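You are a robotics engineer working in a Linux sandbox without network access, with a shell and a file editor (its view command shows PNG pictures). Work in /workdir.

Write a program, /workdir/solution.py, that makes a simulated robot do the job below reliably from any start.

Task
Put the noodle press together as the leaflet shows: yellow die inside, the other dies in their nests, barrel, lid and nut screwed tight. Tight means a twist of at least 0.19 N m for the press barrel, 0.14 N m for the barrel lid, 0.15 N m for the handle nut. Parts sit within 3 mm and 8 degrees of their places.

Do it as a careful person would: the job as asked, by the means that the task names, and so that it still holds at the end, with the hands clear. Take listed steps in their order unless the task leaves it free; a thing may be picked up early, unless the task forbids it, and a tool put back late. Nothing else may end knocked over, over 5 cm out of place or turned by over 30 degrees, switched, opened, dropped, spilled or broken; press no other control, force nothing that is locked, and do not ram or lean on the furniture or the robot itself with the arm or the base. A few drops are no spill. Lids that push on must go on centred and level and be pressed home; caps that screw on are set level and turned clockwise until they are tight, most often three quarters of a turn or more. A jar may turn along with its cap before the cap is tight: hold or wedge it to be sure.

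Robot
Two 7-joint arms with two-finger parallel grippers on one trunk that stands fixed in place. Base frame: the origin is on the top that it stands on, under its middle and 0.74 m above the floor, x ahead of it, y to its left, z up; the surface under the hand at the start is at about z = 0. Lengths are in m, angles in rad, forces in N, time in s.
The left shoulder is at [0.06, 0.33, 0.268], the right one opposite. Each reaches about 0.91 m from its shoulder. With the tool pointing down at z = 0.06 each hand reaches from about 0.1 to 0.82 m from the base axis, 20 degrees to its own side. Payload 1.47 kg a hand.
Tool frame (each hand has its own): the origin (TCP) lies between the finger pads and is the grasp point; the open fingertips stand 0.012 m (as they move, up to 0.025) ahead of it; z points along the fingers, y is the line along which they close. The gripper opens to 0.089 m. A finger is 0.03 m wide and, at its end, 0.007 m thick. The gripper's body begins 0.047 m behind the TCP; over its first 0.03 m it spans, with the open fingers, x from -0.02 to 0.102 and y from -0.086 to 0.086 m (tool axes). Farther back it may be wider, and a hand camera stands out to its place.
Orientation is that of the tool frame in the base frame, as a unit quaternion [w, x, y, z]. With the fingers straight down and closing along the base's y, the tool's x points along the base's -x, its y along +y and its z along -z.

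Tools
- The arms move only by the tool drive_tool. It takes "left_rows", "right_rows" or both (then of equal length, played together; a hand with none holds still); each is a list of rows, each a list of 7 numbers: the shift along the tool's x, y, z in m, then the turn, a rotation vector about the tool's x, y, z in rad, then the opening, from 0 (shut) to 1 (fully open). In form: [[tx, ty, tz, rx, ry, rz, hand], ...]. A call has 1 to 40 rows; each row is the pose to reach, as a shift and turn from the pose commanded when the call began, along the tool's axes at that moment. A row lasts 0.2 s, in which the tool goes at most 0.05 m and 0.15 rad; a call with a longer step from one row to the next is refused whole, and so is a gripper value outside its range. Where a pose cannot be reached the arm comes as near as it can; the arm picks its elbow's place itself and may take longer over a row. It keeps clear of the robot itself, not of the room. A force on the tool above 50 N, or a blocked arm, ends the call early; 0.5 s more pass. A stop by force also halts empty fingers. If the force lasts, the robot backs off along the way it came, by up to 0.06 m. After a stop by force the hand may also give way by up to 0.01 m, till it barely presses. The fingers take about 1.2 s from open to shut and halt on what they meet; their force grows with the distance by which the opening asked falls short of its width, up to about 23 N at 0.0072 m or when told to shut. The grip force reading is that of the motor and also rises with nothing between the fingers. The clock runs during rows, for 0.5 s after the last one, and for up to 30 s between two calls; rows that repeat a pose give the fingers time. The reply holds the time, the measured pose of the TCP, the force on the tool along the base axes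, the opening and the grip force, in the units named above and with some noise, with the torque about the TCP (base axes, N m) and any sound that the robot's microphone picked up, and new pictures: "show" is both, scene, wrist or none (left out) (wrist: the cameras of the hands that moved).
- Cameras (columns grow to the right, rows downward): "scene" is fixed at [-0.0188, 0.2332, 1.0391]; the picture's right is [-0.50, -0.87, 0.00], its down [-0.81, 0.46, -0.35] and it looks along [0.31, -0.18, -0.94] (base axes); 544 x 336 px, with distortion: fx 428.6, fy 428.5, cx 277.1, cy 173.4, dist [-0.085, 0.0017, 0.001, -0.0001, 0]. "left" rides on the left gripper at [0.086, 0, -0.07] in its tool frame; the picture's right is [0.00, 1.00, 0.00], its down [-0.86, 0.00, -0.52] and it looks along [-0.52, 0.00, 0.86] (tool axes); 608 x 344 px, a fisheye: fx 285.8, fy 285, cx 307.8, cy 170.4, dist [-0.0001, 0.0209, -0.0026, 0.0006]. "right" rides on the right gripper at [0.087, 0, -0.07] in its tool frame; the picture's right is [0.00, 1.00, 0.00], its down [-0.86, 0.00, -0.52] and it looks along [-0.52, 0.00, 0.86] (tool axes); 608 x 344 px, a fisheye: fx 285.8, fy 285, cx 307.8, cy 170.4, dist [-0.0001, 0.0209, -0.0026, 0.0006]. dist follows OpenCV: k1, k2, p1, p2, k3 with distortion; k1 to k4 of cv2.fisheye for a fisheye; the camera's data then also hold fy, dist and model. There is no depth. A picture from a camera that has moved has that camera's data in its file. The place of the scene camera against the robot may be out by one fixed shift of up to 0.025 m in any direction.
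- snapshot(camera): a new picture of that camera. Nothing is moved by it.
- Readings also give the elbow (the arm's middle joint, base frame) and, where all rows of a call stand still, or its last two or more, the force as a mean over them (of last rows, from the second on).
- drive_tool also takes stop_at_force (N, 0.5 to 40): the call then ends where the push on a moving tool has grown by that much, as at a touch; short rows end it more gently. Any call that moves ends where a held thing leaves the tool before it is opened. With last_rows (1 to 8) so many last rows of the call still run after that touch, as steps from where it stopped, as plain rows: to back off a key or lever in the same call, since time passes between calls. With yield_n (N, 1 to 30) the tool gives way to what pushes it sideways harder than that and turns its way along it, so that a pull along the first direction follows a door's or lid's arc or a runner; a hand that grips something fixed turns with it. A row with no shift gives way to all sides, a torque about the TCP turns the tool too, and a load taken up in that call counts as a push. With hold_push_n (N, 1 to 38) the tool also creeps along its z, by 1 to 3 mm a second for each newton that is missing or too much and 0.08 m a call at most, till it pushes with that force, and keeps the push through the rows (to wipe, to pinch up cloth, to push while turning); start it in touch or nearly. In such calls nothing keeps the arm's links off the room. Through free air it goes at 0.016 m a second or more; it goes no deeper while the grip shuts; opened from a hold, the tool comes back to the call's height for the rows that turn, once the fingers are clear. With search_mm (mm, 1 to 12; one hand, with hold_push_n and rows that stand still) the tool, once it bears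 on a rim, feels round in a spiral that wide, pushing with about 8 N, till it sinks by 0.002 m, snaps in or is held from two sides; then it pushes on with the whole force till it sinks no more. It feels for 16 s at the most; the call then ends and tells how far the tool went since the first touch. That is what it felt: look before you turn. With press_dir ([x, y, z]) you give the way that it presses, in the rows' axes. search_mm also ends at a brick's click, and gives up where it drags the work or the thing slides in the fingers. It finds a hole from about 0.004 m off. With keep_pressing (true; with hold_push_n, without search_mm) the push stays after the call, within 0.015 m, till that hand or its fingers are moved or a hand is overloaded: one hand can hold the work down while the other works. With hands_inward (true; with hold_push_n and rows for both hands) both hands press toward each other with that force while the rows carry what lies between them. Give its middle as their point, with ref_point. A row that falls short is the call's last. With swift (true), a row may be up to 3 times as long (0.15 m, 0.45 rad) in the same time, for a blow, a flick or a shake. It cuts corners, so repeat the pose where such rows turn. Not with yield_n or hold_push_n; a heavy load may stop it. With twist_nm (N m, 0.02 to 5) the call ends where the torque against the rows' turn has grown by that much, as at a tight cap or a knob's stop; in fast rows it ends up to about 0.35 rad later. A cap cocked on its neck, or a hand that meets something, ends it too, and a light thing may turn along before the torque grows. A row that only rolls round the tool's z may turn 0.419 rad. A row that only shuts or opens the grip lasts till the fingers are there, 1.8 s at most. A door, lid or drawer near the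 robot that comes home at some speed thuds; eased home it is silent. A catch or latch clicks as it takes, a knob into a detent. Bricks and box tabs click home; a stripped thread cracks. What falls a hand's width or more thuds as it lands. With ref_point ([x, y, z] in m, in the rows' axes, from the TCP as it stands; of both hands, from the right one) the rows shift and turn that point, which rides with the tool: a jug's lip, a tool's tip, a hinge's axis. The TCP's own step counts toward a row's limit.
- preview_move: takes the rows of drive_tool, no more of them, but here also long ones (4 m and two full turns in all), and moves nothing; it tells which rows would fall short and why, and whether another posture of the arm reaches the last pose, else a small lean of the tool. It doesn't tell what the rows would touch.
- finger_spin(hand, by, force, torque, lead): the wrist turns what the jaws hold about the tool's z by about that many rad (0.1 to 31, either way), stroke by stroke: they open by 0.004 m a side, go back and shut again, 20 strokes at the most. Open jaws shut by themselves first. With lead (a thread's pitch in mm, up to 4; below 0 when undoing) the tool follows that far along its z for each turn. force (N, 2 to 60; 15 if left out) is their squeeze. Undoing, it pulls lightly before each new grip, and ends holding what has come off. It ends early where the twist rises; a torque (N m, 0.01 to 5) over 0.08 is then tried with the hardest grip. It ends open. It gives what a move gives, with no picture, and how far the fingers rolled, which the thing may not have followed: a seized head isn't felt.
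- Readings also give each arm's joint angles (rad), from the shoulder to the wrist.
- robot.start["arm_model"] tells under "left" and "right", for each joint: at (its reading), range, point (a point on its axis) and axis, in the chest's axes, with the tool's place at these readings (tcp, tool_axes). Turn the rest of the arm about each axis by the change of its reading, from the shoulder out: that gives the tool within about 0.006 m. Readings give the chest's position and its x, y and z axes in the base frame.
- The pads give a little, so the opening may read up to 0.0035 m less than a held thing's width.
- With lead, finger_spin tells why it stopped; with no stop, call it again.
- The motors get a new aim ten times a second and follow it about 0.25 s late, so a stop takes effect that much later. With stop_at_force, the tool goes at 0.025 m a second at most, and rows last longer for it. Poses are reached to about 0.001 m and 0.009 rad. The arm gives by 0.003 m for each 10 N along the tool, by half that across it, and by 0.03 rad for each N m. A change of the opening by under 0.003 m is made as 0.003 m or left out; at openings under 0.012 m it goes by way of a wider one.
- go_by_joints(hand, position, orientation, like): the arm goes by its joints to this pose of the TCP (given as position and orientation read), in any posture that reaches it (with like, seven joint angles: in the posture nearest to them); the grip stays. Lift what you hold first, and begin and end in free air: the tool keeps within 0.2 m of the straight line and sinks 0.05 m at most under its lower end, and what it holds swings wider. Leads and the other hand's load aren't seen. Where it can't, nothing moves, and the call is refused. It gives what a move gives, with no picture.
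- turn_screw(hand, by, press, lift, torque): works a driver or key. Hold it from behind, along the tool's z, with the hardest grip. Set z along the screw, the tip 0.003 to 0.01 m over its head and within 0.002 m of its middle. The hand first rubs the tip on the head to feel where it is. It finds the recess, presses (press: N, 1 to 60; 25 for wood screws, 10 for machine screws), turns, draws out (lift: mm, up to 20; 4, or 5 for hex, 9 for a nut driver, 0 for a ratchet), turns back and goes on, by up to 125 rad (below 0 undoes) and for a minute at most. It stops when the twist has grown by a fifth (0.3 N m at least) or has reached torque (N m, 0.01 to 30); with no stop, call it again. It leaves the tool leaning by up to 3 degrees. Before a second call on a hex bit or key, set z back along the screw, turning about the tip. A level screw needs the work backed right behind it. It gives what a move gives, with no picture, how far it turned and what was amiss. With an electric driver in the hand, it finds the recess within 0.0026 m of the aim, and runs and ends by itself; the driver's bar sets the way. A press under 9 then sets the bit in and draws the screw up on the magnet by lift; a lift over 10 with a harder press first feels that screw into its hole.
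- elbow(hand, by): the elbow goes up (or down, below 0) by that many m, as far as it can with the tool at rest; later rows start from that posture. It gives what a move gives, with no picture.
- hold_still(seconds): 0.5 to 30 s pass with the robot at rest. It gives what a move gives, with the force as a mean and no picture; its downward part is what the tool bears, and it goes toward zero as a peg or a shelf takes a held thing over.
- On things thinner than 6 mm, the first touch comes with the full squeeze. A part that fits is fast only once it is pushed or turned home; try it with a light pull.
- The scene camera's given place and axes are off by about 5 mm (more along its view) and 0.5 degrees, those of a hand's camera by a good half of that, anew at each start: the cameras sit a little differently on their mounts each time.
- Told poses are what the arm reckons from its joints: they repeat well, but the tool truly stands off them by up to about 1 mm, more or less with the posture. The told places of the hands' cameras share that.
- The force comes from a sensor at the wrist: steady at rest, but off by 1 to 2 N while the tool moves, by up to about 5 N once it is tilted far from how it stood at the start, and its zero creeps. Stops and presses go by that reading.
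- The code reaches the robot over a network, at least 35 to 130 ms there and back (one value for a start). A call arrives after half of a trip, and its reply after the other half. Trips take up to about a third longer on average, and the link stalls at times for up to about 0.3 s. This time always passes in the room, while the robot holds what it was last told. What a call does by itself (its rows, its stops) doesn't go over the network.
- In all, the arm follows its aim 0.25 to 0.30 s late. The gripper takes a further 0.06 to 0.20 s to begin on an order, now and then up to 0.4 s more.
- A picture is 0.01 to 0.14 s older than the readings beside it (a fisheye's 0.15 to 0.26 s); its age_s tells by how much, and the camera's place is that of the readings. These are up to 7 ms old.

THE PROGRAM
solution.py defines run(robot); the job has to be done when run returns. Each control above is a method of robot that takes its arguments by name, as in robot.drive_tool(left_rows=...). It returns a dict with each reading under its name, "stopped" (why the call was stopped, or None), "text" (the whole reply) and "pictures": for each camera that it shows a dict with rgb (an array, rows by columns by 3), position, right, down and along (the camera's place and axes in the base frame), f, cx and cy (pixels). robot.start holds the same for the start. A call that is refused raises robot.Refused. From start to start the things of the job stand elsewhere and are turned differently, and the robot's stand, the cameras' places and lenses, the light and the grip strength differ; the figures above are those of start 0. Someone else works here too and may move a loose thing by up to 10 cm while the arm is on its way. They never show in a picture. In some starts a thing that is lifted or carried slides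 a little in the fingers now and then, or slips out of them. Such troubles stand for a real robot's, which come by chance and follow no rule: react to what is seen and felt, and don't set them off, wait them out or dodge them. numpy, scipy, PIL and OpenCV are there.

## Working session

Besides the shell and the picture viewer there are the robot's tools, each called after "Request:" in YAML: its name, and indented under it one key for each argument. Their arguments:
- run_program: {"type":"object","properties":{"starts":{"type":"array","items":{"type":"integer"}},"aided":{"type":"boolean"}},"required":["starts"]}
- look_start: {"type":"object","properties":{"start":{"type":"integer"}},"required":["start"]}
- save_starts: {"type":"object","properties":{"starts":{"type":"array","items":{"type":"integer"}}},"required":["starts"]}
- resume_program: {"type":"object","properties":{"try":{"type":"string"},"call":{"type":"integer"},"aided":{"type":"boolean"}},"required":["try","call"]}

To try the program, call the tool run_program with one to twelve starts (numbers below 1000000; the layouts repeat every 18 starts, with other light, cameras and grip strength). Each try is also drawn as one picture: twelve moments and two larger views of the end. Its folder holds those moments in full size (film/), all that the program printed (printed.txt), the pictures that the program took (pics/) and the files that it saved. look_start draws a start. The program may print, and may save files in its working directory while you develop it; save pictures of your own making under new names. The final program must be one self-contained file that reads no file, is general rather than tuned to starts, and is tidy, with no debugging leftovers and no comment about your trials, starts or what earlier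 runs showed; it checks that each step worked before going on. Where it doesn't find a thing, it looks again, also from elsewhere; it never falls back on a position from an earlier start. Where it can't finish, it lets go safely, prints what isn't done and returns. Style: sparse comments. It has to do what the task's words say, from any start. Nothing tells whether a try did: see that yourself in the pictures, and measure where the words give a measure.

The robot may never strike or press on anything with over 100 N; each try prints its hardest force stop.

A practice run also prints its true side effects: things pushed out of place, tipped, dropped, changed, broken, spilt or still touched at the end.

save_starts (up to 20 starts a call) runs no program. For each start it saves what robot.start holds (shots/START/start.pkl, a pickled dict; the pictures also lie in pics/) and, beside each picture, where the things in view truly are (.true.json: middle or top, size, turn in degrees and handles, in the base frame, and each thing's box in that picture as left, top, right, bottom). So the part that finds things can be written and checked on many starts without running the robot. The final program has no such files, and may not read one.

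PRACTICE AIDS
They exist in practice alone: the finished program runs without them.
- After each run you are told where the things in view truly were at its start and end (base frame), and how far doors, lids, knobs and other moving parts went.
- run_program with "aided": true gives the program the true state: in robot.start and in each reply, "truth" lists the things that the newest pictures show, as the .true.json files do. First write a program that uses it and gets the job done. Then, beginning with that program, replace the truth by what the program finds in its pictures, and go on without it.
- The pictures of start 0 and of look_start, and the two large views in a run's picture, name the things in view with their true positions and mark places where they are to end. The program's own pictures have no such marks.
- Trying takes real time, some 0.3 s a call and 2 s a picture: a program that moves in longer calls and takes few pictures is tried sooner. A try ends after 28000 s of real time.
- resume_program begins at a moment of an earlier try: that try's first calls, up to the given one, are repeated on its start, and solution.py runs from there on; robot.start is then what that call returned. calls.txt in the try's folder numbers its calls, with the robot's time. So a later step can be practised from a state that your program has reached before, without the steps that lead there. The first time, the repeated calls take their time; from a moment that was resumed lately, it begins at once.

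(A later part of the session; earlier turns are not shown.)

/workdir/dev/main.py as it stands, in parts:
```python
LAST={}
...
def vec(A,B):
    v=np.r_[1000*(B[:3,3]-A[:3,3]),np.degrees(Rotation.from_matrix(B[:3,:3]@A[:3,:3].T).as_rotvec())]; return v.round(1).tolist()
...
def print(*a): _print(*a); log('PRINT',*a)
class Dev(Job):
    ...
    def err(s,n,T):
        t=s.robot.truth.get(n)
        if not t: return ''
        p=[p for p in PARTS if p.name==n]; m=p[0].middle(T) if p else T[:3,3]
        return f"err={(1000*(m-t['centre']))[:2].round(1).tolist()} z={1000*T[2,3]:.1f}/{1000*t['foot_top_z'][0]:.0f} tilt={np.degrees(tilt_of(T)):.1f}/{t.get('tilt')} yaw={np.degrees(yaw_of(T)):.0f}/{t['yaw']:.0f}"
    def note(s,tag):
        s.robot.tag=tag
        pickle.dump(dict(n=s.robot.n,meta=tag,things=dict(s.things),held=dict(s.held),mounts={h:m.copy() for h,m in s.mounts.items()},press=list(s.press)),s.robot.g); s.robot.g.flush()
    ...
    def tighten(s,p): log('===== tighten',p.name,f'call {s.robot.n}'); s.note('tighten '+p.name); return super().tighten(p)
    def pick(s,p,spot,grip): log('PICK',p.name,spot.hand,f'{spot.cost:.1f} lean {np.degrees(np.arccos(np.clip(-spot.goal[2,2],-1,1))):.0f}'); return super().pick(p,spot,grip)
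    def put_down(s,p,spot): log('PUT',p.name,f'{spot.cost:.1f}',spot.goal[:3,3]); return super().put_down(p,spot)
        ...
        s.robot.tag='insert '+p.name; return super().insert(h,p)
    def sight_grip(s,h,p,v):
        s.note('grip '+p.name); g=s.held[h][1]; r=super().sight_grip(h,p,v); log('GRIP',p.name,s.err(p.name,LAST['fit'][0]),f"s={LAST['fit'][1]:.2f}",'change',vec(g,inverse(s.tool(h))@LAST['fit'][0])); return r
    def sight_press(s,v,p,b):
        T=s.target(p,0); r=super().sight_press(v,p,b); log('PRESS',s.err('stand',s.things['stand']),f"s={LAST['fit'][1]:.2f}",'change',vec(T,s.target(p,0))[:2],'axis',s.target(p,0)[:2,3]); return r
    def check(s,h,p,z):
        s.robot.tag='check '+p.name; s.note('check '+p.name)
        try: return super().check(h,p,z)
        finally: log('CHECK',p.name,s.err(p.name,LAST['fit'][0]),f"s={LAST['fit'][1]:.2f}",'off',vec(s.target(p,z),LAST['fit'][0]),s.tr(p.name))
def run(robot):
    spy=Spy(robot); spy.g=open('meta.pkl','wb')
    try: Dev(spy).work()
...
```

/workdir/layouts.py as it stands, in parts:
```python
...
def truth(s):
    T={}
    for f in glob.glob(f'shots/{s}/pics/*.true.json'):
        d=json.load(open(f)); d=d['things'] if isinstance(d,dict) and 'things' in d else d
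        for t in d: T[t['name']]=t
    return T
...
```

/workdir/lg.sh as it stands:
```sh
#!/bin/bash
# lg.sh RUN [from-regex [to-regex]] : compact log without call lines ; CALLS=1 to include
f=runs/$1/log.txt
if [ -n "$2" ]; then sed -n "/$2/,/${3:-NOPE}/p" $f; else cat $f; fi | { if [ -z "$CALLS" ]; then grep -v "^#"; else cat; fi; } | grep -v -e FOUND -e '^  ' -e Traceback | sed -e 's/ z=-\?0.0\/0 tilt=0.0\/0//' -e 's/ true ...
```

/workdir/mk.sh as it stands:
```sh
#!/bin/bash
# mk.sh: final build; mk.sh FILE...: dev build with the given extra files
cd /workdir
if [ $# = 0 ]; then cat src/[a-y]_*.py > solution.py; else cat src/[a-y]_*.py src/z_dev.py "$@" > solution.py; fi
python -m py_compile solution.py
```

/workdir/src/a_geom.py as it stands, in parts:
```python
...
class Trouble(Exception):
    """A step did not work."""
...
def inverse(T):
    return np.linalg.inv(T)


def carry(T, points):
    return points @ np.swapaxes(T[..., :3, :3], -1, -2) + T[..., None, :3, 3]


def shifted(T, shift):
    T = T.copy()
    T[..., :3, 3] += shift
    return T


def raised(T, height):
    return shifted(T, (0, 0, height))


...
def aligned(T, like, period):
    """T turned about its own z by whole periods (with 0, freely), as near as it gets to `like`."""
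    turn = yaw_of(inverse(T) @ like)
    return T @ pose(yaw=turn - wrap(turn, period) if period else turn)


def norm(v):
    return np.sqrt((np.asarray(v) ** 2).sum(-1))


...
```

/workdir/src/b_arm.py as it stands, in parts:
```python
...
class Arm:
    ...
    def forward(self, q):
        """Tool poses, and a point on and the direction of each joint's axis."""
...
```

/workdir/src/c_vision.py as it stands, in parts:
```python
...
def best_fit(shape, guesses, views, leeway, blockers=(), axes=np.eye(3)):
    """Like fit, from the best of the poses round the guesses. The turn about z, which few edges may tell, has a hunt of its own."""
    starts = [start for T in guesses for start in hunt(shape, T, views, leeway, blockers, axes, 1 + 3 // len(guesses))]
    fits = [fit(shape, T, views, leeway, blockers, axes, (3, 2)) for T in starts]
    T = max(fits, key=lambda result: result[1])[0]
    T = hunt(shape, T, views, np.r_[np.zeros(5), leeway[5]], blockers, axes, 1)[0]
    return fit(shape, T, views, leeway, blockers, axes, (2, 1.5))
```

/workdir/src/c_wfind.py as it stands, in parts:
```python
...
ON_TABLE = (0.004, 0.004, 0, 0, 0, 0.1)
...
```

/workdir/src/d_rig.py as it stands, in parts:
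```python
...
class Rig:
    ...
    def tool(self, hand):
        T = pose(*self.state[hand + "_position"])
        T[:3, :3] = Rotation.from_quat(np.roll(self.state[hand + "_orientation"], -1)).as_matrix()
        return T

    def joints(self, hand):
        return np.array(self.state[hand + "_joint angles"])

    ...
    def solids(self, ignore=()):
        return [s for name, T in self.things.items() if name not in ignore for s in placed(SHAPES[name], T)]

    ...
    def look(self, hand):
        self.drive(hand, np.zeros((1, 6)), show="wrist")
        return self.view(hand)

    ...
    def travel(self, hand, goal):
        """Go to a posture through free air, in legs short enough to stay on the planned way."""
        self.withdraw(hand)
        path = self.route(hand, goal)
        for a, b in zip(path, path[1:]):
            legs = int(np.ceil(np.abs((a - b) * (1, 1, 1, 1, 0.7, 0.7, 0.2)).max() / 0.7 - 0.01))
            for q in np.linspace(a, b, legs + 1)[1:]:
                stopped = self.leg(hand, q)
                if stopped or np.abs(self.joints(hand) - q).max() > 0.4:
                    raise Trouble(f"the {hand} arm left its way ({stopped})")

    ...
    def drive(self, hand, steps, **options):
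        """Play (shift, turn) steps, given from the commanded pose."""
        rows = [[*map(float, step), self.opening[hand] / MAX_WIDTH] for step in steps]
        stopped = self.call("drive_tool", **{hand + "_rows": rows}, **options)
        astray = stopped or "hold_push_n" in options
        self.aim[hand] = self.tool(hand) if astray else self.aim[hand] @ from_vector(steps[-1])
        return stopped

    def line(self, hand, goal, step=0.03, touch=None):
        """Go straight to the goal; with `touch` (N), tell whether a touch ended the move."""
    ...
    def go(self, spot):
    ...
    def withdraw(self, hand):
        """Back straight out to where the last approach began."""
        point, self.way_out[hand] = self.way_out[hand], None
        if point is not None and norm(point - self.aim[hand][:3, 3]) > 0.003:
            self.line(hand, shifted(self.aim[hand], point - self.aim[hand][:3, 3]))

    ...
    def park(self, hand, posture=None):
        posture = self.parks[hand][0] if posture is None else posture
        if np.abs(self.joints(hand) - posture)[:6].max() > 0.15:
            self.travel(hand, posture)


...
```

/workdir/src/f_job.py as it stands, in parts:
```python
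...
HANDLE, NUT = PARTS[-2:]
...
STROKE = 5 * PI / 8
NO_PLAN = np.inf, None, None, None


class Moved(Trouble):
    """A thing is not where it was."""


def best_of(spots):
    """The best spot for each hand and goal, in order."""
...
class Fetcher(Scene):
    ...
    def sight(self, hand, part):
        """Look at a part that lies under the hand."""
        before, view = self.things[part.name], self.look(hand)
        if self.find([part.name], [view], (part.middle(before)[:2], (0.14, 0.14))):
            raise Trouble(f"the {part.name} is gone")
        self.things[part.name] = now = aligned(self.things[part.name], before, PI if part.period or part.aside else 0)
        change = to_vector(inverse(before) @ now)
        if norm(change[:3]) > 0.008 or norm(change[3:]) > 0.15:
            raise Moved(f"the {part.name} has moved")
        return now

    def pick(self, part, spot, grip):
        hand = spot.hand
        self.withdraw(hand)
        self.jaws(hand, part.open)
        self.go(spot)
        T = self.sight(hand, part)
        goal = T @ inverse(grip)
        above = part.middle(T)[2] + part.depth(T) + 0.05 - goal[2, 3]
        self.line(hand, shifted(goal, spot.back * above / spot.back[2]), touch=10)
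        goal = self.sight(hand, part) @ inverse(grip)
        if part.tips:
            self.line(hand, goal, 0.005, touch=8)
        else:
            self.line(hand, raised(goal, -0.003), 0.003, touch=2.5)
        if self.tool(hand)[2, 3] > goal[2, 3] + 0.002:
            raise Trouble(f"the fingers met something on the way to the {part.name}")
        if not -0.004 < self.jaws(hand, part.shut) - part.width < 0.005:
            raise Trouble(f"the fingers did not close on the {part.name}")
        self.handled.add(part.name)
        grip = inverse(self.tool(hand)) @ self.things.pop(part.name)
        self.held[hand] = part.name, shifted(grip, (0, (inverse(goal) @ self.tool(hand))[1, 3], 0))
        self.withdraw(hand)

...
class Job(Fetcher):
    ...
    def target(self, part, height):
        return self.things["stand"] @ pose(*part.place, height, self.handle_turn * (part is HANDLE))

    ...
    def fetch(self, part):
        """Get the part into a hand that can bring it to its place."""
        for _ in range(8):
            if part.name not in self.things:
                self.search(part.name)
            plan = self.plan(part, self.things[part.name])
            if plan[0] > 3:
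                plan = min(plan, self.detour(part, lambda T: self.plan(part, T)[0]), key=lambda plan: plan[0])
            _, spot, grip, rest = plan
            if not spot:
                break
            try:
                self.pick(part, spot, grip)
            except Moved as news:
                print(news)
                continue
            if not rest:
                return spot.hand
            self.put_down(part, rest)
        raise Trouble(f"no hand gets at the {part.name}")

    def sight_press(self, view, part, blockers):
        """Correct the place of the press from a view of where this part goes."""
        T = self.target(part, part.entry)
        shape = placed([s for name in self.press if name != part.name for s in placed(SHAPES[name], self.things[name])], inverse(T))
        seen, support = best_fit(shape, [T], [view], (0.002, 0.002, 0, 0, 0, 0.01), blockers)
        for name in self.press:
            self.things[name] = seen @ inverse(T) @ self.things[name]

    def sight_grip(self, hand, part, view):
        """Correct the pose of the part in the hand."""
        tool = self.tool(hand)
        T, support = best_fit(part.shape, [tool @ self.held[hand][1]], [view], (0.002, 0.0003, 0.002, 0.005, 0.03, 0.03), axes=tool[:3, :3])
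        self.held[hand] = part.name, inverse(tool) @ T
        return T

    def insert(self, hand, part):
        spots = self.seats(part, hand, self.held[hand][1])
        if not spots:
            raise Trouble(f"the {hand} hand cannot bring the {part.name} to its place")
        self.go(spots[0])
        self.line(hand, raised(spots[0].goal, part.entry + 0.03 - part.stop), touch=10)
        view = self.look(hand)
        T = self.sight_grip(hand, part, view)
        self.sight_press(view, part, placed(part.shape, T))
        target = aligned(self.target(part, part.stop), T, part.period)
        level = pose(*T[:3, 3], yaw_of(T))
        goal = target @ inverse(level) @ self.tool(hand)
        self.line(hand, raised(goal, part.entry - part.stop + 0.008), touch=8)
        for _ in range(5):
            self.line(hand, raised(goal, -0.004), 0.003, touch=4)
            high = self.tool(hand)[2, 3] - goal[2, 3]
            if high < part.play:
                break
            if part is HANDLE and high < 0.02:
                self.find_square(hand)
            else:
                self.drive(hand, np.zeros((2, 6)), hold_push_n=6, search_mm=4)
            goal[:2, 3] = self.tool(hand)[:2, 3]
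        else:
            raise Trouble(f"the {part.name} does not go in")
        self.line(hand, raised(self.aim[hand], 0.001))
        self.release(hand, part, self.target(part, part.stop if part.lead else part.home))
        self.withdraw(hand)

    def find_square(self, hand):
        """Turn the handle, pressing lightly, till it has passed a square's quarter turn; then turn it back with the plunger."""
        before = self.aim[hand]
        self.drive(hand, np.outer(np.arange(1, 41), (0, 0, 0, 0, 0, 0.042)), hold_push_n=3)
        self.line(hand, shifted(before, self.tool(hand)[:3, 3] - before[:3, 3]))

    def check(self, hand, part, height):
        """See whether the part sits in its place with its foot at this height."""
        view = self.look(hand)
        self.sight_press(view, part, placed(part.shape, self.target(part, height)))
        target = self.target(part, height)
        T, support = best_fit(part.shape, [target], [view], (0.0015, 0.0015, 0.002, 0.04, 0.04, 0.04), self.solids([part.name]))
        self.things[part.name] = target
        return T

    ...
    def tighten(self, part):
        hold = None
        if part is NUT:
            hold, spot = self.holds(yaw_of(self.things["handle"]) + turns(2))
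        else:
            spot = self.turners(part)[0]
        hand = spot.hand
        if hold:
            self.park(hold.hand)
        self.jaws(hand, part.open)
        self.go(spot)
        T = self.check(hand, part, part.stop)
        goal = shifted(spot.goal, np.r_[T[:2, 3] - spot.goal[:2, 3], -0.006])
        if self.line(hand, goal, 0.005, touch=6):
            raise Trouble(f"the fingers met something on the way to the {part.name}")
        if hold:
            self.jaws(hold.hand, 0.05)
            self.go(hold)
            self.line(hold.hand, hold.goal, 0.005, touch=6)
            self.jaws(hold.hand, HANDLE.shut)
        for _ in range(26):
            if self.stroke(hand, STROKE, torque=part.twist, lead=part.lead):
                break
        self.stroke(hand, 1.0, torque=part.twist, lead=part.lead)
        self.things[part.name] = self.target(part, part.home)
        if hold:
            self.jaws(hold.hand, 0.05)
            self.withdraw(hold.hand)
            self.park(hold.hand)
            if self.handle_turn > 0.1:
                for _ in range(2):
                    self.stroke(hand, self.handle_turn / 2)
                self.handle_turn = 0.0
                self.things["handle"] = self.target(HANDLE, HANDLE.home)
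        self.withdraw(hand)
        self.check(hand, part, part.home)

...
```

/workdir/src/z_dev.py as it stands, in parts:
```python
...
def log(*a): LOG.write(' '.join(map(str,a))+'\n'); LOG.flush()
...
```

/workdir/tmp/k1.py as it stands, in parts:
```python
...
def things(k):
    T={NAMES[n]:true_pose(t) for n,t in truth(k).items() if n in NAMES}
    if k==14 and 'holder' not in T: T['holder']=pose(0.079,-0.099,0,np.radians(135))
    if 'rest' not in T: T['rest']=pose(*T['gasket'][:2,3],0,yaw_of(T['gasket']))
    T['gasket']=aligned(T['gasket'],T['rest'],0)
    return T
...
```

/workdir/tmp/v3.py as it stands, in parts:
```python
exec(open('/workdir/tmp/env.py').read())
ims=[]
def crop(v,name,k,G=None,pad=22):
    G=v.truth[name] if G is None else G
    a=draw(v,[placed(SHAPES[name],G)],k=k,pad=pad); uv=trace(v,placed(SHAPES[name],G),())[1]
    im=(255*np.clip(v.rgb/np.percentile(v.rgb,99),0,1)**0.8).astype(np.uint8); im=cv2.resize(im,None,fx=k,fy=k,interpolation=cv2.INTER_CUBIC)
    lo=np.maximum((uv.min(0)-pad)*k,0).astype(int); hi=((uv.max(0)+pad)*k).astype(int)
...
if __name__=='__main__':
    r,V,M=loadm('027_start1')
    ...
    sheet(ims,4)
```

View /workdir/tmp/a.png

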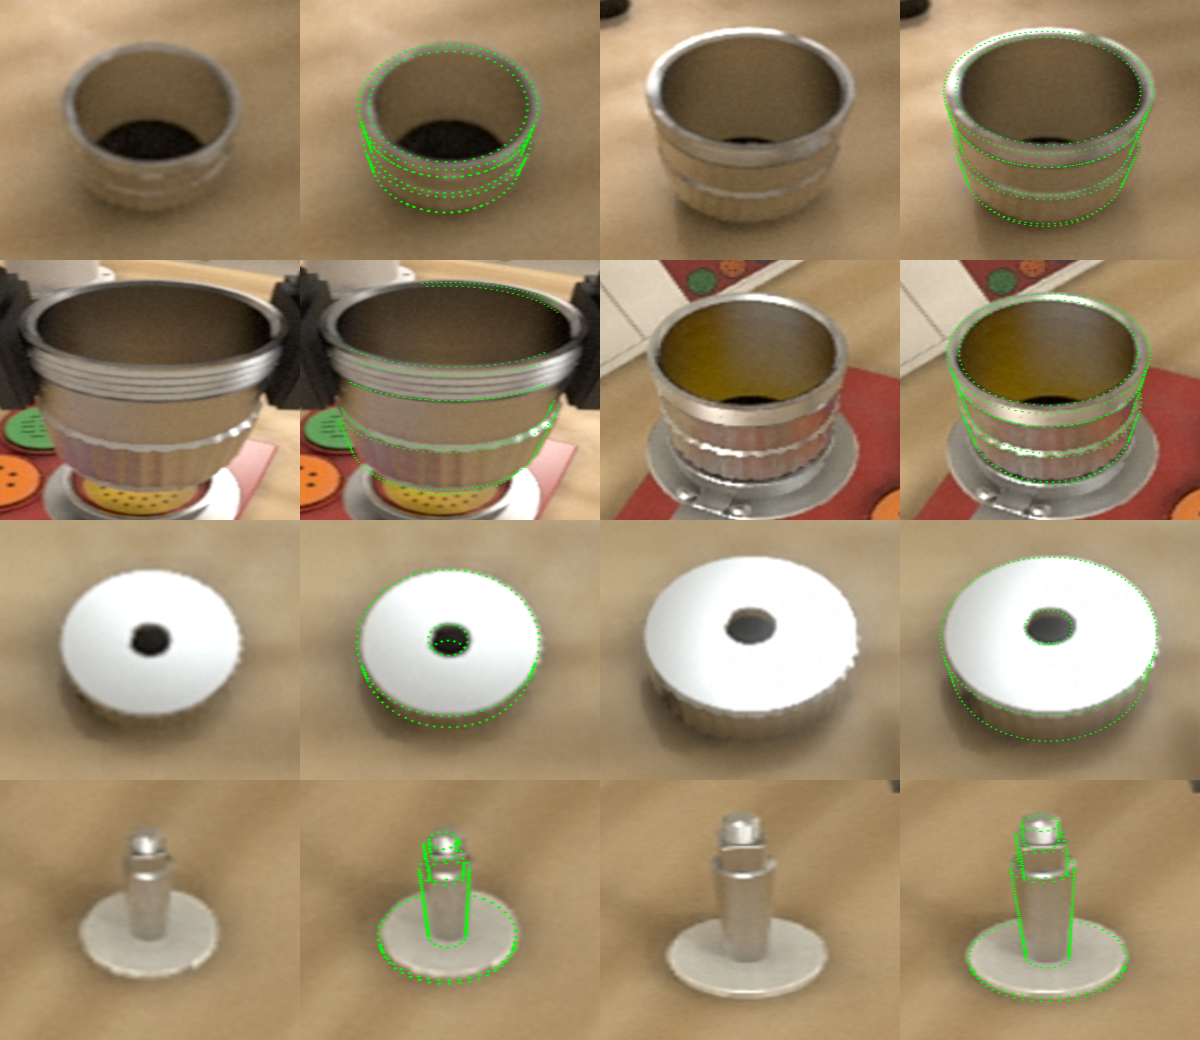

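```bash
cd /workdir && python - <<'EOF'
p='src/d_rig.py'; s=open(p).read()
s=s.replace('''                if stopped or np.abs(self.joints(hand) - q).max() > 0.4:
''','''                planned, reached = self.arms[hand].forward(np.array([q, self.joints(hand)]))[1]
                if stopped or norm(planned - reached).max() > 0.06:
''')
open(p,'w').write(s)

p='src/f_job.py'; s=open(p).read()
s=s.replace('''class Moved(Trouble):
    """A thing is not where it was."""


''','')
s=s.replace("NO_PLAN = np.inf, None, None, None\n","NO_PLAN = np.inf, None, None, None\nPLAIN_SIGHT = 0.3\n")
a=s.index("        before, view = self.things[part.name], self.look(hand)"); b=s.index("    def pick(self")
s=s[:a]+'''        before = self.things[part.name]
        T, support = best_fit(part.shape, [before], [self.look(hand)], ON_TABLE, self.solids([part.name]))
        if support < PLAIN_SIGHT:
            raise Trouble(f"the {part.name} is not where it was")
        self.things[part.name] = aligned(T, before, part.period)
        return self.things[part.name]

'''+s[b:]
s=s.replace('''            try:
                self.pick(part, spot, grip)
            except Moved as news:
                print(news)
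                continue
''','''            self.pick(part, spot, grip)
''')
s=s.replace("        for _ in range(8):\n            if part.name not in","        for _ in range(4):\n            if part.name not in")
s=s.replace("(0.002, 0.0003, 0.002, 0.005, 0.03, 0.03), axes=tool[:3, :3])","(0.0015, 0.0003, 0.0002, 0.002, 0.003, 0.04), axes=tool[:3, :3])")
s=s.replace("(0.0015, 0.0015, 0.002, 0.04, 0.04, 0.04), self.solids","(0.0015, 0.0015, 0, 0, 0, 0.04), self.solids")
a=s.index("        for _ in range(5):\n            self.line(hand, raised(goal, -0.004)"); b=s.index("        self.line(hand, raised(self.aim[hand], 0.001))")
s=s[:a]+'''        for searches in itertools.count():
            self.line(hand, raised(goal, -0.004), 0.003, touch=4)
            high = self.tool(hand)[2, 3] - goal[2, 3]
            if high < part.play:
                break
            if searches > 2 * (part is HANDLE):
                raise Trouble(f"the {part.name} does not go in")
            if part is HANDLE and high < 0.02:
                self.find_square(hand)
            else:
                self.drive(hand, np.zeros((2, 6)), hold_push_n=5, search_mm=3)
            goal[:2, 3] = self.tool(hand)[:2, 3]
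'''+s[b:]
a=s.index("        hand = spot.hand\n        if hold:\n            self.park(hold.hand)"); b=s.index("        for _ in range(26):")
s=s[:a]+'''        hand = spot.hand
        if hold:
            self.jaws(hold.hand, 0.05)
            self.go(hold)
            if self.line(hold.hand, hold.goal, 0.005, touch=6):
                raise Trouble("the fingers met something on the way to the handle")
            self.jaws(hold.hand, HANDLE.shut)
        self.jaws(hand, part.open)
        self.go(spot)
        T = self.check(hand, part, part.stop)
        goal = shifted(spot.goal, np.r_[T[:2, 3] - self.target(part, 0)[:2, 3], -0.006])
        goal = shifted(self.target(part, 0) @ inverse(planned) @ goal, 0)
        if self.line(hand, goal, 0.005, touch=6):
            raise Trouble(f"the fingers met something on the way to the {part.name}")
'''+s[b:]
s=s.replace('''        goal = shifted(spot.goal, np.r_[T[:2, 3] - self.target(part, 0)[:2, 3], -0.006])
        goal = shifted(self.target(part, 0) @ inverse(planned) @ goal, 0)
''','''        goal = shifted(spot.goal, np.r_[T[:2, 3] - spot.goal[:2, 3], -0.006])
''')
s=s.replace('''            self.withdraw(hold.hand)
            self.park(hold.hand)
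''','''            self.park(hold.hand)
''')
open(p,'w').write(s)

p='dev/main.py'; s=open(p).read()
a=s.index("    def sight_grip("); b=s.index("    def sight_press(")
s=s[:a]+'''    def sight_grip(s,h,p,v):
        s.note('grip '+p.name); g=s.held[h][1]; r=super().sight_grip(h,p,v); F=LAST['fit']; t=s.tool(h)
        fr=best_fit(p.shape,[t@g],[v],(0.004,0.0003,0.004,0.003,0.1,0.05),axes=t[:3,:3])
        tr=s.robot.truth[p.name]; sl=1000*(carry(inverse(t),np.array([tr['centre']]))[0]-s.true_grip)
        log('GRIP',p.name,s.err(p.name,F[0]),f"s={F[1]:.2f}",'ch',vec(g,inverse(t)@F[0])[:1],f'free s={fr[1]:.2f}',np.array(vec(g,inverse(t)@fr[0]))[[0,2,4]].tolist(),'slide',sl.round(0).tolist()); return r
    def jaws(s,h,w):
        r=super().jaws(h,w)
        if getattr(s,'picking',None) and w<s.picking.width: s.true_grip=carry(inverse(s.tool(h)),np.array([s.robot.truth[s.picking.name]['centre']]))[0]; s.picking=None
        return r
'''+s[b:]
s=s.replace("return super().pick(p,spot,grip)","s.picking=p; return super().pick(p,spot,grip)")
s=s.replace('''        finally: log('CHECK',p.name,s.err(p.name,LAST['fit'][0]),f"s={LAST['fit'][1]:.2f}",'off',vec(s.target(p,z),LAST['fit'][0]),s.tr(p.name))''','''        finally: log('CHECK',p.name,s.err(p.name,LAST['fit'][0]),f"s={LAST['fit'][1]:.2f}",'off',vec(s.target(p,z),LAST['fit'][0])[:2],s.tr(p.name))''')
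open(p,'w').write(s)
EOF
./mk.sh dev/main.py
```

```text
(no output)
```

Request:
run_program:
  starts: [13,1,11,12]
  aided: true

```text
start 13: the program ran to its end; ended at 1468 s after 601 calls; force stops 0; side effects: none; picture: runs/028_start13/film.png
truly, at the start (base frame, m): press stand middle [0.41, 0.03, 0.04], turned -71.0 degrees; thin noodle die middle [0.243, 0.147, 0.005], turned 163.0 degrees; flat noodle die middle [0.322, 0.266, 0.005], turned 147.0 degrees; thick noodle die middle [0.236, 0.349, 0.005], turned 43.0 degrees; wide noodle die middle [0.426, 0.21, 0.005], turned 107.0 degrees; die holder middle [0.257, 0.552, 0.015], turned 130.0 degrees; barrel gasket middle [0.448, 0.438, 0.017], turned -113.0 degrees; press plunger middle [0.559, -0.301, 0.066], turned 123.0 degrees; buffer ring middle [0.245, -0.046, 0.006], turned 55.0 degrees; press handle middle [0.437, -0.397, 0.008], turned -97.0 degrees; press barrel middle [0.464, -0.149, 0.028], turned 14.0 degrees; barrel lid middle [0.221, -0.142, 0.009], turned -41.0 degrees; handle nut middle [0.244, -0.234, 0.009], turned -81.0 degrees; leaflet middle [0.658, 0.039, 0.133], turned -91.0 degrees; wooden rest middle [0.448, 0.438, 0.007], turned -113.0 degrees
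truly, at the end (base frame, m): press stand middle [0.41, 0.03, 0.04], turned -71.0 degrees; flat noodle die middle [0.343, 0.074, 0.015], turned 121.0 degrees; thick noodle die middle [0.364, 0.014, 0.015], turned 173.0 degrees; wide noodle die middle [0.385, -0.047, 0.015], turned -121.0 degrees; die holder middle [0.445, 0.042, 0.079], turned 111.0 degrees; press plunger middle [0.445, 0.042, 0.147], turned -44.0 degrees; buffer ring middle [0.445, 0.042, 0.177], turned 156.0 degrees; press handle middle [0.437, -0.397, 0.008], turned -97.0 degrees; press barrel middle [0.445, 0.042, 0.126], turned 144.0 degrees; barrel lid middle [0.445, 0.042, 0.162], turned 0.0 degrees; handle nut middle [0.244, -0.234, 0.009], turned -81.0 degrees
the handle is not where it was
the handle is not where it was
the handle is not where it was
the handle is not where it was
the handle is not where it was
the handle is not where it was
not done: the handle is not in its place

start 1: the program ran to its end; ended at 776 s after 364 calls; force stops 0; side effects: press seal is still touched; picture: runs/028_start1/film.png
truly, at the start (base frame, m): press stand middle [0.375, -0.225, 0.04], turned 82.0 degrees; thin noodle die middle [0.142, -0.035, 0.005], turned -112.0 degrees; flat noodle die middle [0.521, 0.118, 0.005], turned 45.0 degrees; thick noodle die middle [0.476, 0.028, 0.005], turned -89.0 degrees; wide noodle die middle [0.242, 0.018, 0.005], turned -143.0 degrees; die holder middle [0.354, 0.033, 0.015], turned -142.0 degrees; barrel gasket middle [0.332, 0.181, 0.017], turned -85.0 degrees; press plunger middle [0.551, -0.579, 0.066], turned -91.0 degrees; buffer ring middle [0.085, -0.582, 0.006], turned 120.0 degrees; press handle middle [0.332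, -0.57, 0.008], turned -45.0 degrees; press barrel middle [0.319, -0.423, 0.028], turned -157.0 degrees; barrel lid middle [0.369, -0.722, 0.009], turned -109.0 degrees; handle nut middle [0.467, -0.429, 0.009], turned -30.0 degrees; leaflet middle [0.636, -0.266, 0.133], turned -91.0 degrees; wooden rest middle [0.332, 0.181, 0.007], turned -85.0 degrees
truly, at the end (base frame, m): press stand middle [0.375, -0.225, 0.04], turned 82.0 degrees; thin noodle die middle [0.338, -0.219, 0.077], turned 83.0 degrees; flat noodle die middle [0.414, -0.295, 0.015], turned 16.0 degrees; thick noodle die middle [0.423, -0.232, 0.015], turned 153.0 degrees; wide noodle die middle [0.432, -0.168, 0.015], turned 146.0 degrees; die holder middle [0.338, -0.22, 0.079], turned 82.0 degrees; barrel gasket middle [0.321, 0.163, 0.01], turned -131.0 degrees; press plunger middle [0.551, -0.579, 0.066], turned -91.0 degrees; buffer ring middle [0.085, -0.582, 0.006], turned 120.0 degrees; press handle middle [0.332, -0.57, 0.008], turned -45.0 degrees; press barrel middle [0.319, -0.423, 0.028], turned -157.0 degrees; barrel lid middle [0.369, -0.722, 0.009], turned -109.0 degrees; handle nut middle [0.467, -0.429, 0.009], turned -30.0 degrees; wooden rest middle [0.309, 0.189, 0.007], turned -108.0 degrees
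the green die is not where it was
the gasket slipped out
the fingers did not close on the gasket
the fingers did not close on the gasket
the fingers did not close on the gasket
the fingers did not close on the gasket
the fingers did not close on the gasket
not done: the gasket is not in its place

start 11: the program ran to its end; ended at 1472 s after 509 calls; force stops 0; side effects: none; picture: runs/028_start11/film.png
truly, at the start (base frame, m): press stand middle [0.401, -0.102, 0.04], turned 4.0 degrees; thin noodle die middle [0.205, -0.043, 0.005], turned 44.0 degrees; flat noodle die middle [0.495, 0.198, 0.005], turned -103.0 degrees; thick noodle die middle [0.526, 0.045, 0.005], turned -101.0 degrees; wide noodle die middle [0.425, 0.106, 0.005], turned -32.0 degrees; die holder middle [0.131, 0.199, 0.015], turned -79.0 degrees; barrel gasket middle [0.259, 0.156, 0.017], turned -106.0 degrees; press plunger middle [0.267, -0.588, 0.066], turned -155.0 degrees; buffer ring middle [0.465, -0.364, 0.006], turned 104.0 degrees; press handle middle [0.269, -0.263, 0.008], turned 16.0 degrees; press barrel middle [0.358, -0.418, 0.028], turned -165.0 degrees; barrel lid middle [0.475, -0.621, 0.009], turned 105.0 degrees; handle nut middle [0.291, -0.494, 0.009], turned -80.0 degrees; leaflet middle [0.648, -0.219, 0.133], turned -94.0 degrees; wooden rest middle [0.259, 0.156, 0.007], turned -106.0 degrees
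truly, at the end (base frame, m): press stand middle [0.401, -0.102, 0.04], turned 4.0 degrees; flat noodle die middle [0.34, -0.155, 0.015], turned -59.0 degrees; thick noodle die middle [0.404, -0.151, 0.015], turned -143.0 degrees; wide noodle die middle [0.468, -0.146, 0.015], turned -95.0 degrees; die holder middle [0.398, -0.065, 0.079], turned -174.0 degrees; press plunger middle [0.397, -0.065, 0.147], turned -2.0 degrees; buffer ring middle [0.398, -0.065, 0.177], turned 147.0 degrees; press handle middle [0.397, -0.065, 0.195], turned 4.0 degrees; press barrel middle [0.398, -0.065, 0.126], turned 179.0 degrees; barrel lid middle [0.398, -0.065, 0.162], turned 65.0 degrees; handle nut middle [0.397, -0.065, 0.211], turned -145.0 degrees

start 12: the program ran to its end; ended at 1518 s after 536 calls; force stops 0; side effects: none; picture: runs/028_start12/film.png
truly, at the start (base frame, m): press stand middle [0.393, -0.198, 0.04], turned 94.0 degrees; thin noodle die middle [0.326, 0.048, 0.005], turned -143.0 degrees; flat noodle die middle [0.446, -0.032, 0.005], turned 132.0 degrees; thick noodle die middle [0.237, -0.042, 0.005], turned 41.0 degrees; wide noodle die middle [0.596, 0.047, 0.005], turned 77.0 degrees; die holder middle [0.149, 0.123, 0.015], turned 167.0 degrees; barrel gasket middle [0.348, 0.153, 0.017], turned -126.0 degrees; press plunger middle [0.327, -0.659, 0.066], turned 63.0 degrees; buffer ring middle [0.51, -0.598, 0.006], turned 28.0 degrees; press handle middle [0.322, -0.446, 0.008], turned -92.0 degrees; press barrel middle [0.454, -0.431, 0.028], turned 34.0 degrees; barrel lid middle [0.221, -0.456, 0.009], turned 121.0 degrees; handle nut middle [0.174, -0.532, 0.009], turned 106.0 degrees; leaflet middle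 [0.658, -0.247, 0.133], turned -92.0 degrees; wooden rest middle [0.348, 0.153, 0.007], turned -126.0 degrees
truly, at the end (base frame, m): press stand middle [0.393, -0.198, 0.04], turned 94.0 degrees; flat noodle die middle [0.446, -0.258, 0.015], turned -156.0 degrees; thick noodle die middle [0.442, -0.194, 0.015], turned 173.0 degrees; wide noodle die middle [0.436, -0.13, 0.015], turned 78.0 degrees; die holder middle [0.355, -0.201, 0.079], turned -85.0 degrees; buffer ring middle [0.355, -0.201, 0.177], turned -25.0 degrees; press handle middle [0.355, -0.201, 0.195], turned -86.0 degrees; press barrel middle [0.355, -0.201, 0.126], turned 28.0 degrees; barrel lid middle [0.355, -0.201, 0.162], turned -53.0 degrees; handle nut middle [0.355, -0.201, 0.211], turned 8.0 degrees
the orange die is not where it was
```

```bash
cd /workdir; ./lg.sh 028_start13 "===== handle" | head -12; CALLS=1 W=160 ./lg.sh 028_start1 "===== gasket" | head -52; cat runs/028_*/log.txt | grep GRIP | sed 's/yaw=[^ ]* //; s/, /,/g' | cut -c6-140 | sort
```

```text
===== handle call 398 cpu 96
PICK handle left 0.4 lean 0
SIGHT handle err=[-298.9,1162.7] yaw=-55/-97 s=0.08
PRINT the handle is not where it was
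PICK handle left 0.4 lean 0
SIGHT handle err=[-306.7,1148.2] yaw=-58/-97 s=0.10
PRINT the handle is not where it was
PICK handle left 0.5 lean 0
SIGHT handle err=[-298.9,1147.6] yaw=-58/-97 s=0.11
PRINT the handle is not where it was
PICK handle left 1.8 lean 0
SIGHT handle err=[-349.7,1376.3] yaw=-180/-97 s=0.28
===== gasket call 216 cpu 63
PICK gasket right 0.2 lean 0
#217 drive r t=455.8 p=[-0.2582,-0.6479,0.3802] F=[0.2,-0.2,0.1] w=0.0159 g=0.1 q7=0.005 Tz=-0.01   
#218 go_by l t=457.4 p=[0.5946,0.0981,0.2423] F=[0.6,0.3,-0.3] w=0.0596 g=0.0 q7=-1.028 Tz=-0.01 dq=0.007   
#219 go_by l t=458.9 p=[0.5822,0.4808,0.2939] F=[0.4,0.0,-0.2] w=0.0596 g=0.0 q7=-0.688 Tz=-0.01 dq=0.016   
#220 go_by l t=461.3 p=[0.3434,0.7415,0.3408] F=[0.5,0.0,0.0] w=0.0596 g=0.1 q7=-0.347 Tz=-0.01 dq=0.076   
#221 go_by l t=463.6 p=[0.0222,0.7788,0.3801] F=[0.7,0.2,0.0] w=0.0596 g=0.0 q7=0.003 Tz=-0.01 dq=0.049   
#222 go_by r t=466.0 p=[0.1047,-0.7383,0.4323] F=[0.6,-0.1,0.3] w=0.0159 g=0.1 q7=0.058 Tz=0.0 dq=0.014   
#223 go_by r t=468.2 p=[0.384,-0.5231,0.4615] F=[-0.1,-0.1,0.1] w=0.0159 g=0.0 q7=0.101 Tz=-0.01 dq=0.057   
#224 go_by r t=469.6 p=[0.4945,-0.4068,0.4235] F=[0.2,-0.3,0.2] w=0.0159 g=0.0 q7=0.318 Tz=-0.01 dq=0.010   
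#225 go_by r t=471.0 p=[0.5508,-0.2156,0.361] F=[0.1,0.0,0.2] w=0.0159 g=0.0 q7=0.553 Tz=0.0 dq=0.031   
#226 go_by r t=473.3 p=[0.5023,0.0113,0.2803] F=[-0.1,0.0,0.3] w=0.0159 g=0.0 q7=0.78 Tz=-0.01 dq=0.008   
#227 go_by r t=474.7 p=[0.3316,0.2021,0.1881] F=[0.1,-0.1,0.2] w=0.0159 g=0.1 q7=1.011 Tz=0.0 dq=0.010   
#228 drive r t=475.5 p=[0.3316,0.2024,0.1887] F=[0.3,-0.4,0.2] w=0.0159 g=0.1 q7=1.011 Tz=0.0 {'show': 'wrist'}  
SIGHT gasket err=[-1.4,0.7] z=14.0/14 tilt=0.0/0 yaw=95/-85 s=0.65
#229 drive r t=481.1 p=[0.329,0.2028,0.0687] F=[-0.1,0.0,0.3] w=0.0159 g=0.2 q7=1.018 Tz=0.0 {sf: 10}  
#230 drive r t=481.9 p=[0.3288,0.2025,0.0683] F=[0.4,-0.1,0.3] w=0.0159 g=0.0 q7=1.018 Tz=0.0 {'show': 'wrist'}  
SIGHT gasket err=[-1.6,0.8] z=14.0/14 tilt=0.0/0 yaw=95/-85 s=0.72
#231 drive r t=485.0 p=[0.3291,0.2032,0.0392] F=[0.0,-0.5,1.4] w=0.0159 g=0.3 q7=1.019 Tz=-0.01 {sf: 2.5} stopped in row 11 (right hand): FORCE
#232 drive r t=486.4 p=[0.329,0.2023,0.0393] F=[0.0,-0.1,0.4] w=0.0085 g=27.9 q7=1.018 Tz=-0.01   
#233 drive r t=488.0 p=[0.3303,0.2011,0.1884] F=[0.3,-0.4,-0.3] w=0.0085 g=27.8 q7=1.018 Tz=-0.01   
#234 go_by r t=489.8 p=[0.4046,0.0093,0.2154] F=[1.5,-1.6,0.2] w=0.0 g=22.4 q7=1.302 Tz=-0.02 dq=0.064  stopped (right hand): the held thing left the tool; the 
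PRINT the gasket slipped out
#235 go_by r t=492.6 p=[0.4932,-0.219,0.2669] F=[0.2,-0.3,0.2] w=0.0 g=22.4 q7=0.981 Tz=-0.01 dq=0.004   
#236 go_by r t=494.0 p=[0.4463,-0.4419,0.3125] F=[0.1,-0.4,0.3] w=0.0 g=22.2 q7=0.651 Tz=0.0 dq=0.007   
#237 go_by r t=496.2 p=[0.3022,-0.5862,0.3499] F=[0.0,-0.1,0.2] w=0.0 g=22.8 q7=0.332 Tz=0.0 dq=0.024   
#238 go_by r t=497.6 p=[0.1269,-0.6222,0.3802] F=[0.1,0.1,0.4] w=0.0 g=23.1 q7=0.017 Tz=-0.01 dq=0.042   
#239 go_by l t=499.9 p=[0.2851,0.7295,0.3522] F=[0.5,0.3,-0.3] w=0.0596 g=0.0 q7=0.546 Tz=-0.02 dq=0.036   
#240 go_by l t=501.4 p=[0.4773,0.5329,0.325] F=[1.0,0.1,0.0] w=0.0596 g=0.0 q7=1.101 Tz=-0.01 dq=0.005   
#241 go_by l t=503.6 p=[0.5228,0.2622,0.298] F=[0.5,0.0,-0.1] w=0.0596 g=0.0 q7=1.641 Tz=-0.01 dq=0.294 like=[0.16,-0.04,-0.01,1.88,0.0,1.3,1.65] got=[-0.13,-0.
#242 go_by l t=506.2 p=[0.4047,0.0095,0.2706] F=[0.6,0.0,-0.3] w=0.0596 g=0.0 q7=2.199 Tz=0.0 dq=0.055   
#243 drive l t=507.0 p=[0.4048,0.0095,0.2706] F=[0.4,0.2,-0.1] w=0.0596 g=0.1 q7=2.199 Tz=-0.01 {'show': 'wrist'}  
#244 go_by l t=509.4 p=[0.4812,0.2328,0.3067] F=[0.6,0.1,-0.3] w=0.0596 g=0.0 q7=1.651 Tz=0.0 dq=0.006   
#245 go_by l t=510.8 p=[0.4319,0.4442,0.3372] F=[0.2,0.2,-0.1] w=0.0596 g=0.1 q7=1.101 Tz=-0.02 dq=0.003   
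#246 go_by l t=513.0 p=[0.2957,0.5831,0.3619] F=[0.5,-0.2,-0.3] w=0.0596 g=0.0 q7=0.562 Tz=-0.02 dq=0.024   
#247 go_by l t=514.5 p=[0.127,0.6225,0.3803] F=[0.7,0.0,-0.2] w=0.0596 g=0.1 q7=0.019 Tz=0.0 dq=0.044   
#248 go_by r t=516.4 p=[0.354,-0.5449,0.3555] F=[0.0,0.1,0.7] w=0.0 g=22.5 q7=-0.639 Tz=-0.01 dq=0.026   
#249 go_by r t=518.7 p=[0.4858,-0.2999,0.3189] F=[0.0,-0.1,0.4] w=0.0 g=22.7 q7=-1.3 Tz=0.0 dq=0.005   
#250 go_by r t=520.4 p=[0.4038,0.0093,0.2694] F=[0.1,-0.3,0.3] w=0.0 g=22.5 q7=-1.96 Tz=0.0 dq=0.320 like=[0.78,0.02,0.0,1.89,-0.0,1.23,-1.96] got=[0.46,0.02,0.
#251 drive r t=522.0 p=[0.4042,0.0094,0.2698] F=[0.1,-0.2,0.6] w=0.0 g=22.4 q7=-1.96 Tz=0.01 {'show': 'wrist'}  
#252 go_by r t=526.6 p=[0.4049,0.0092,0.2706] F=[0.3,-0.3,0.4] w=0.0 g=23.4 q7=1.431 Tz=0.01 dq=0.298 like=[0.78,0.02,0.0,1.89,-0.0,1.23,1.42] got=[0.48,0.02,0.
#253 drive r t=527.5 p=[0.4049,0.0092,0.2704] F=[0.1,-0.1,0.3] w=0.0 g=22.2 q7=1.429 Tz=0.01 {'show': 'wrist'}  
PICK gasket right 0.2 lean 0
#254 drive r t=533.5 p=[0.4049,0.0092,0.2704] F=[0.0,-0.2,0.4] w=0.0159 g=0.1 q7=1.429 Tz=0.0   
#255 go_by r t=534.9 p=[0.3533,0.1378,0.1889] F=[-0.3,0.2,0.4] w=0.0159 g=0.1 q7=1.717 Tz=0.01 dq=0.020   
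#256 drive r t=535.7 p=[0.3532,0.1378,0.1888] F=[-0.1,0.0,0.2] w=0.0159 g=0.0 q7=1.717 Tz=0.01 {'show': 'wrist'}  
SIGHT gasket err=[0.6,-1.1] z=14.0/-2 tilt=0.0/17 yaw=50/-115 s=0.55
#257 drive r t=541.2 p=[0.3533,0.1393,0.0691] F=[0.0,0.0,0.6] w=0.0159 g=0.0 q7=1.724 Tz=0.0 {sf: 10}  
#258 drive r t=542.0 p=[0.3532,0.1393,0.0691] F=[0.0,-0.1,0.5] w=0.0159 g=0.0 q7=1.724 Tz=0.0 {'show': 'wrist'}  
SIGHT gasket err=[3.8,-2.4] z=14.0/-2 tilt=0.0/17 yaw=50/-115 s=0.48
#259 drive r t=544.9 p=[0.3558,0.1385,0.036] F=[0.1,-0.4,0.5] w=0.0159 g=0.1 q7=1.721 Tz=0.01 {sf: 2.5}  
#260 drive r t=546.3 p=[0.3557,0.1385,0.036] F=[0.0,-0.4,0.4] w=0.0 g=22.8 q7=1.721 Tz=0.02   
barrel err=[-0.0,0.2] z=129.7/130 tilt=0.2/0 s=0.55 ch [0.6] free s=0.57 [-0.1,0.1,-0.6] slide [-0.0,-1.0,-0.0]
barrel err=[-0.7,0.7] z=130.1/130 tilt=0.4/0 s=0.61 ch [-0.9] free s=0.61 [-1.1,0.1,-0.5] slide [1.0,0.0,0.0]
barrel err=[0.3,0.6] z=129.2/130 tilt=0.2/0 s=0.54 ch [1.5] free s=0.54 [1.1,0.8,-0.5] slide [0.0,0.0,-0.0]
blue die err=[-0.7,1.1] z=52.5/52 tilt=0.2/0 s=0.75 ch [0.2] free s=0.89 [1.1,-1.8,0.2] slide [-0.0,-1.0,-0.0]
blue die err=[-1.9,1.2] z=52.6/52 tilt=0.1/0 s=0.57 ch [-1.7] free s=0.67 [0.6,-2.7,1.3] slide [0.0,1.0,0.0]
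blue die err=[0.2,0.5] z=52.4/52 tilt=0.5/0 s=0.80 ch [-0.1] free s=0.89 [0.8,-1.5,-0.1] slide [0.0,-0.0,0.0]
blue die err=[0.8,-1.2] z=52.3/52 tilt=0.1/0 s=0.73 ch [-0.3] free s=0.81 [0.2,-1.1,-0.4] slide [1.0,-0.0,0.0]
buffer ring err=[-0.4,-0.7] z=248.0/249 tilt=0.2/0 s=0.50 ch [-0.3] free s=0.55 [-1.5,1.6,-2.4] slide [-0.0,-0.0,-0.0]
buffer ring err=[-1.0,2.3] z=248.6/249 tilt=0.5/0 s=0.52 ch [-1.6] free s=0.55 [-3.3,1.6,-2.4] slide [-0.0,0.0,-1.0]
buffer ring err=[-2.5,0.8] z=249.2/250 tilt=0.3/0 s=0.61 ch [-1.2] free s=0.62 [-1.3,0.1,-0.9] slide [0.0,0.0,-1.0]
gasket err=[-0.3,2.3] z=130.1/129 tilt=0.3/6 s=0.42 ch [-0.4] free s=0.47 [2.2,-6.9,-1.1] slide [1.0,-1.0,1.0]
gasket err=[-1.1,-0.6] z=130.6/130 tilt=0.2/1 s=0.58 ch [-0.3] free s=0.60 [0.7,-1.9,-0.0] slide [-1.0,0.0,0.0]
gasket err=[0.4,-0.1] z=130.3/129 tilt=0.3/2 s=0.55 ch [-0.8] free s=0.60 [0.1,-1.9,0.2] slide [0.0,-0.0,-1.0]
green die err=[-0.1,0.1] z=52.9/52 tilt=0.1/0 s=0.62 ch [0.3] free s=0.82 [0.9,-1.7,-0.5] slide [0.0,0.0,0.0]
green die err=[-1.8,0.8] z=52.3/52 tilt=0.2/0 s=0.61 ch [-0.9] free s=0.64 [1.8,-2.9,1.9] slide [-1.0,0.0,1.0]
green die err=[0.4,0.4] z=53.2/52 tilt=0.3/0 s=0.74 ch [0.6] free s=0.76 [1.1,-1.5,-0.2] slide [0.0,0.0,0.0]
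green die err=[1.0,-0.6] z=52.6/52 tilt=0.2/0 s=0.68 ch [1.0] free s=0.72 [1.3,-1.1,-0.3] slide [0.0,0.0,1.0]
handle err=[-0.8,-0.4] z=249.4/249 tilt=0.2/0 s=0.61 ch [-1.0] free s=0.62 [-1.1,-0.1,-0.5] slide [1.0,1.0,0.0]
handle err=[0.9,-1.3] z=249.0/249 tilt=0.2/0 s=0.60 ch [0.1] free s=0.58 [-0.2,0.6,-0.3] slide [0.0,0.0,0.0]
holder err=[-0.1,0.1] z=109.2/109 tilt=0.4/0 s=0.47 ch [1.4] free s=0.48 [1.8,-0.4,0.8] slide [0.0,0.0,-0.0]
holder err=[-0.1,0.9] z=109.0/109 tilt=0.2/0 s=0.55 ch [0.1] free s=0.56 [0.3,0.2,0.4] slide [-0.0,-1.0,0.0]
holder err=[-0.1,1.2] z=108.3/108 tilt=0.3/0 s=0.50 ch [-1.1] free s=0.51 [-0.9,-0.2,0.2] slide [0.0,1.0,0.0]
holder err=[-0.2,0.7] z=109.0/109 tilt=0.3/0 s=0.52 ch [0.3] free s=0.52 [0.5,-0.4,0.3] slide [0.0,-0.0,-0.0]
lid err=[-0.1,1.1] z=249.4/249 tilt=0.5/0 s=0.57 ch [2.2] free s=0.61 [2.7,-1.2,-0.4] slide [-1.0,-0.0,-0.0]
lid err=[-0.4,0.3] z=249.3/249 tilt=0.2/0 s=0.50 ch [-1.1] free s=0.57 [-0.8,-1.2,-0.4] slide [-0.0,-1.0,-0.0]
lid err=[0.2,-0.1] z=249.5/249 tilt=0.3/0 s=0.51 ch [-0.8] free s=0.56 [-0.4,-0.9,-0.2] slide [-1.0,-1.0,0.0]
nut err=[-1.2,0.2] z=249.5/249 tilt=0.3/0 s=0.61 ch [-0.2] free s=0.69 [0.5,-1.4,-1.0] slide [0.0,1.0,0.0]
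nut err=[0.4,0.8] z=249.1/248 tilt=0.5/0 s=0.62 ch [1.8] free s=0.65 [2.1,-0.8,-1.2] slide [0.0,-0.0,1.0]
orange die err=[0.2,-0.1] z=52.0/52 tilt=0.5/0 s=0.64 ch [1.5] free s=0.71 [2.2,-1.2,-0.3] slide [1.0,0.0,1.0]
orange die err=[0.5,0.3] z=52.6/52 tilt=0.7/0 s=0.49 ch [0.8] free s=0.53 [1.7,-1.4,0.1] slide [0.0,1.0,0.0]
orange die err=[1.2,-0.2] z=52.6/52 tilt=0.5/0 s=0.71 ch [-0.5] free s=0.78 [0.2,-1.4,-0.3] slide [1.0,1.0,1.0]
orange die err=[1.5,0.7] z=52.1/52 tilt=0.4/0 s=0.57 ch [-0.8] free s=0.67 [0.2,-1.7,-0.2] slide [-1.0,1.0,-0.0]
plunger err=[-0.0,-1.6] z=201.7/202 tilt=0.3/0 s=0.63 ch [-0.2] free s=0.67 [0.7,-2.5,-0.6] slide [0.0,1.0,-1.0]
plunger err=[-1.0,0.2] z=202.2/202 tilt=0.2/0 s=0.55 ch [1.6] free s=0.53 [2.1,-2.8,-2.3] slide [-0.0,0.0,-1.0]
plunger err=[2.5,-1.5] z=202.4/203 tilt=0.6/0 s=0.52 ch [-0.1] free s=0.62 [0.9,-3.3,-0.8] slide [1.0,0.0,-1.0]
yellow die err=[-0.6,-0.6] z=131.1/130 tilt=0.1/0 s=0.82 ch [0.7] free s=0.82 [0.6,-0.8,-0.5] slide [-0.0,-0.0,0.0]
yellow die err=[0.8,-0.4] z=130.5/130 tilt=0.4/0 s=0.54 ch [1.0] free s=0.62 [2.3,-2.3,1.6] slide [-2.0,-1.0,-0.0]
yellow die err=[1.2,0.2] z=131.0/131 tilt=0.3/0 s=0.76 ch [0.4] free s=0.78 [0.5,-0.8,-0.3] slide [-0.0,1.0,0.0]
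yellow die err=[1.4,0.1] z=130.8/130 tilt=0.4/0 s=0.72 ch [0.6] free s=0.73 [0.6,-0.9,-0.6] slide [1.0,1.0,-0.0]
```

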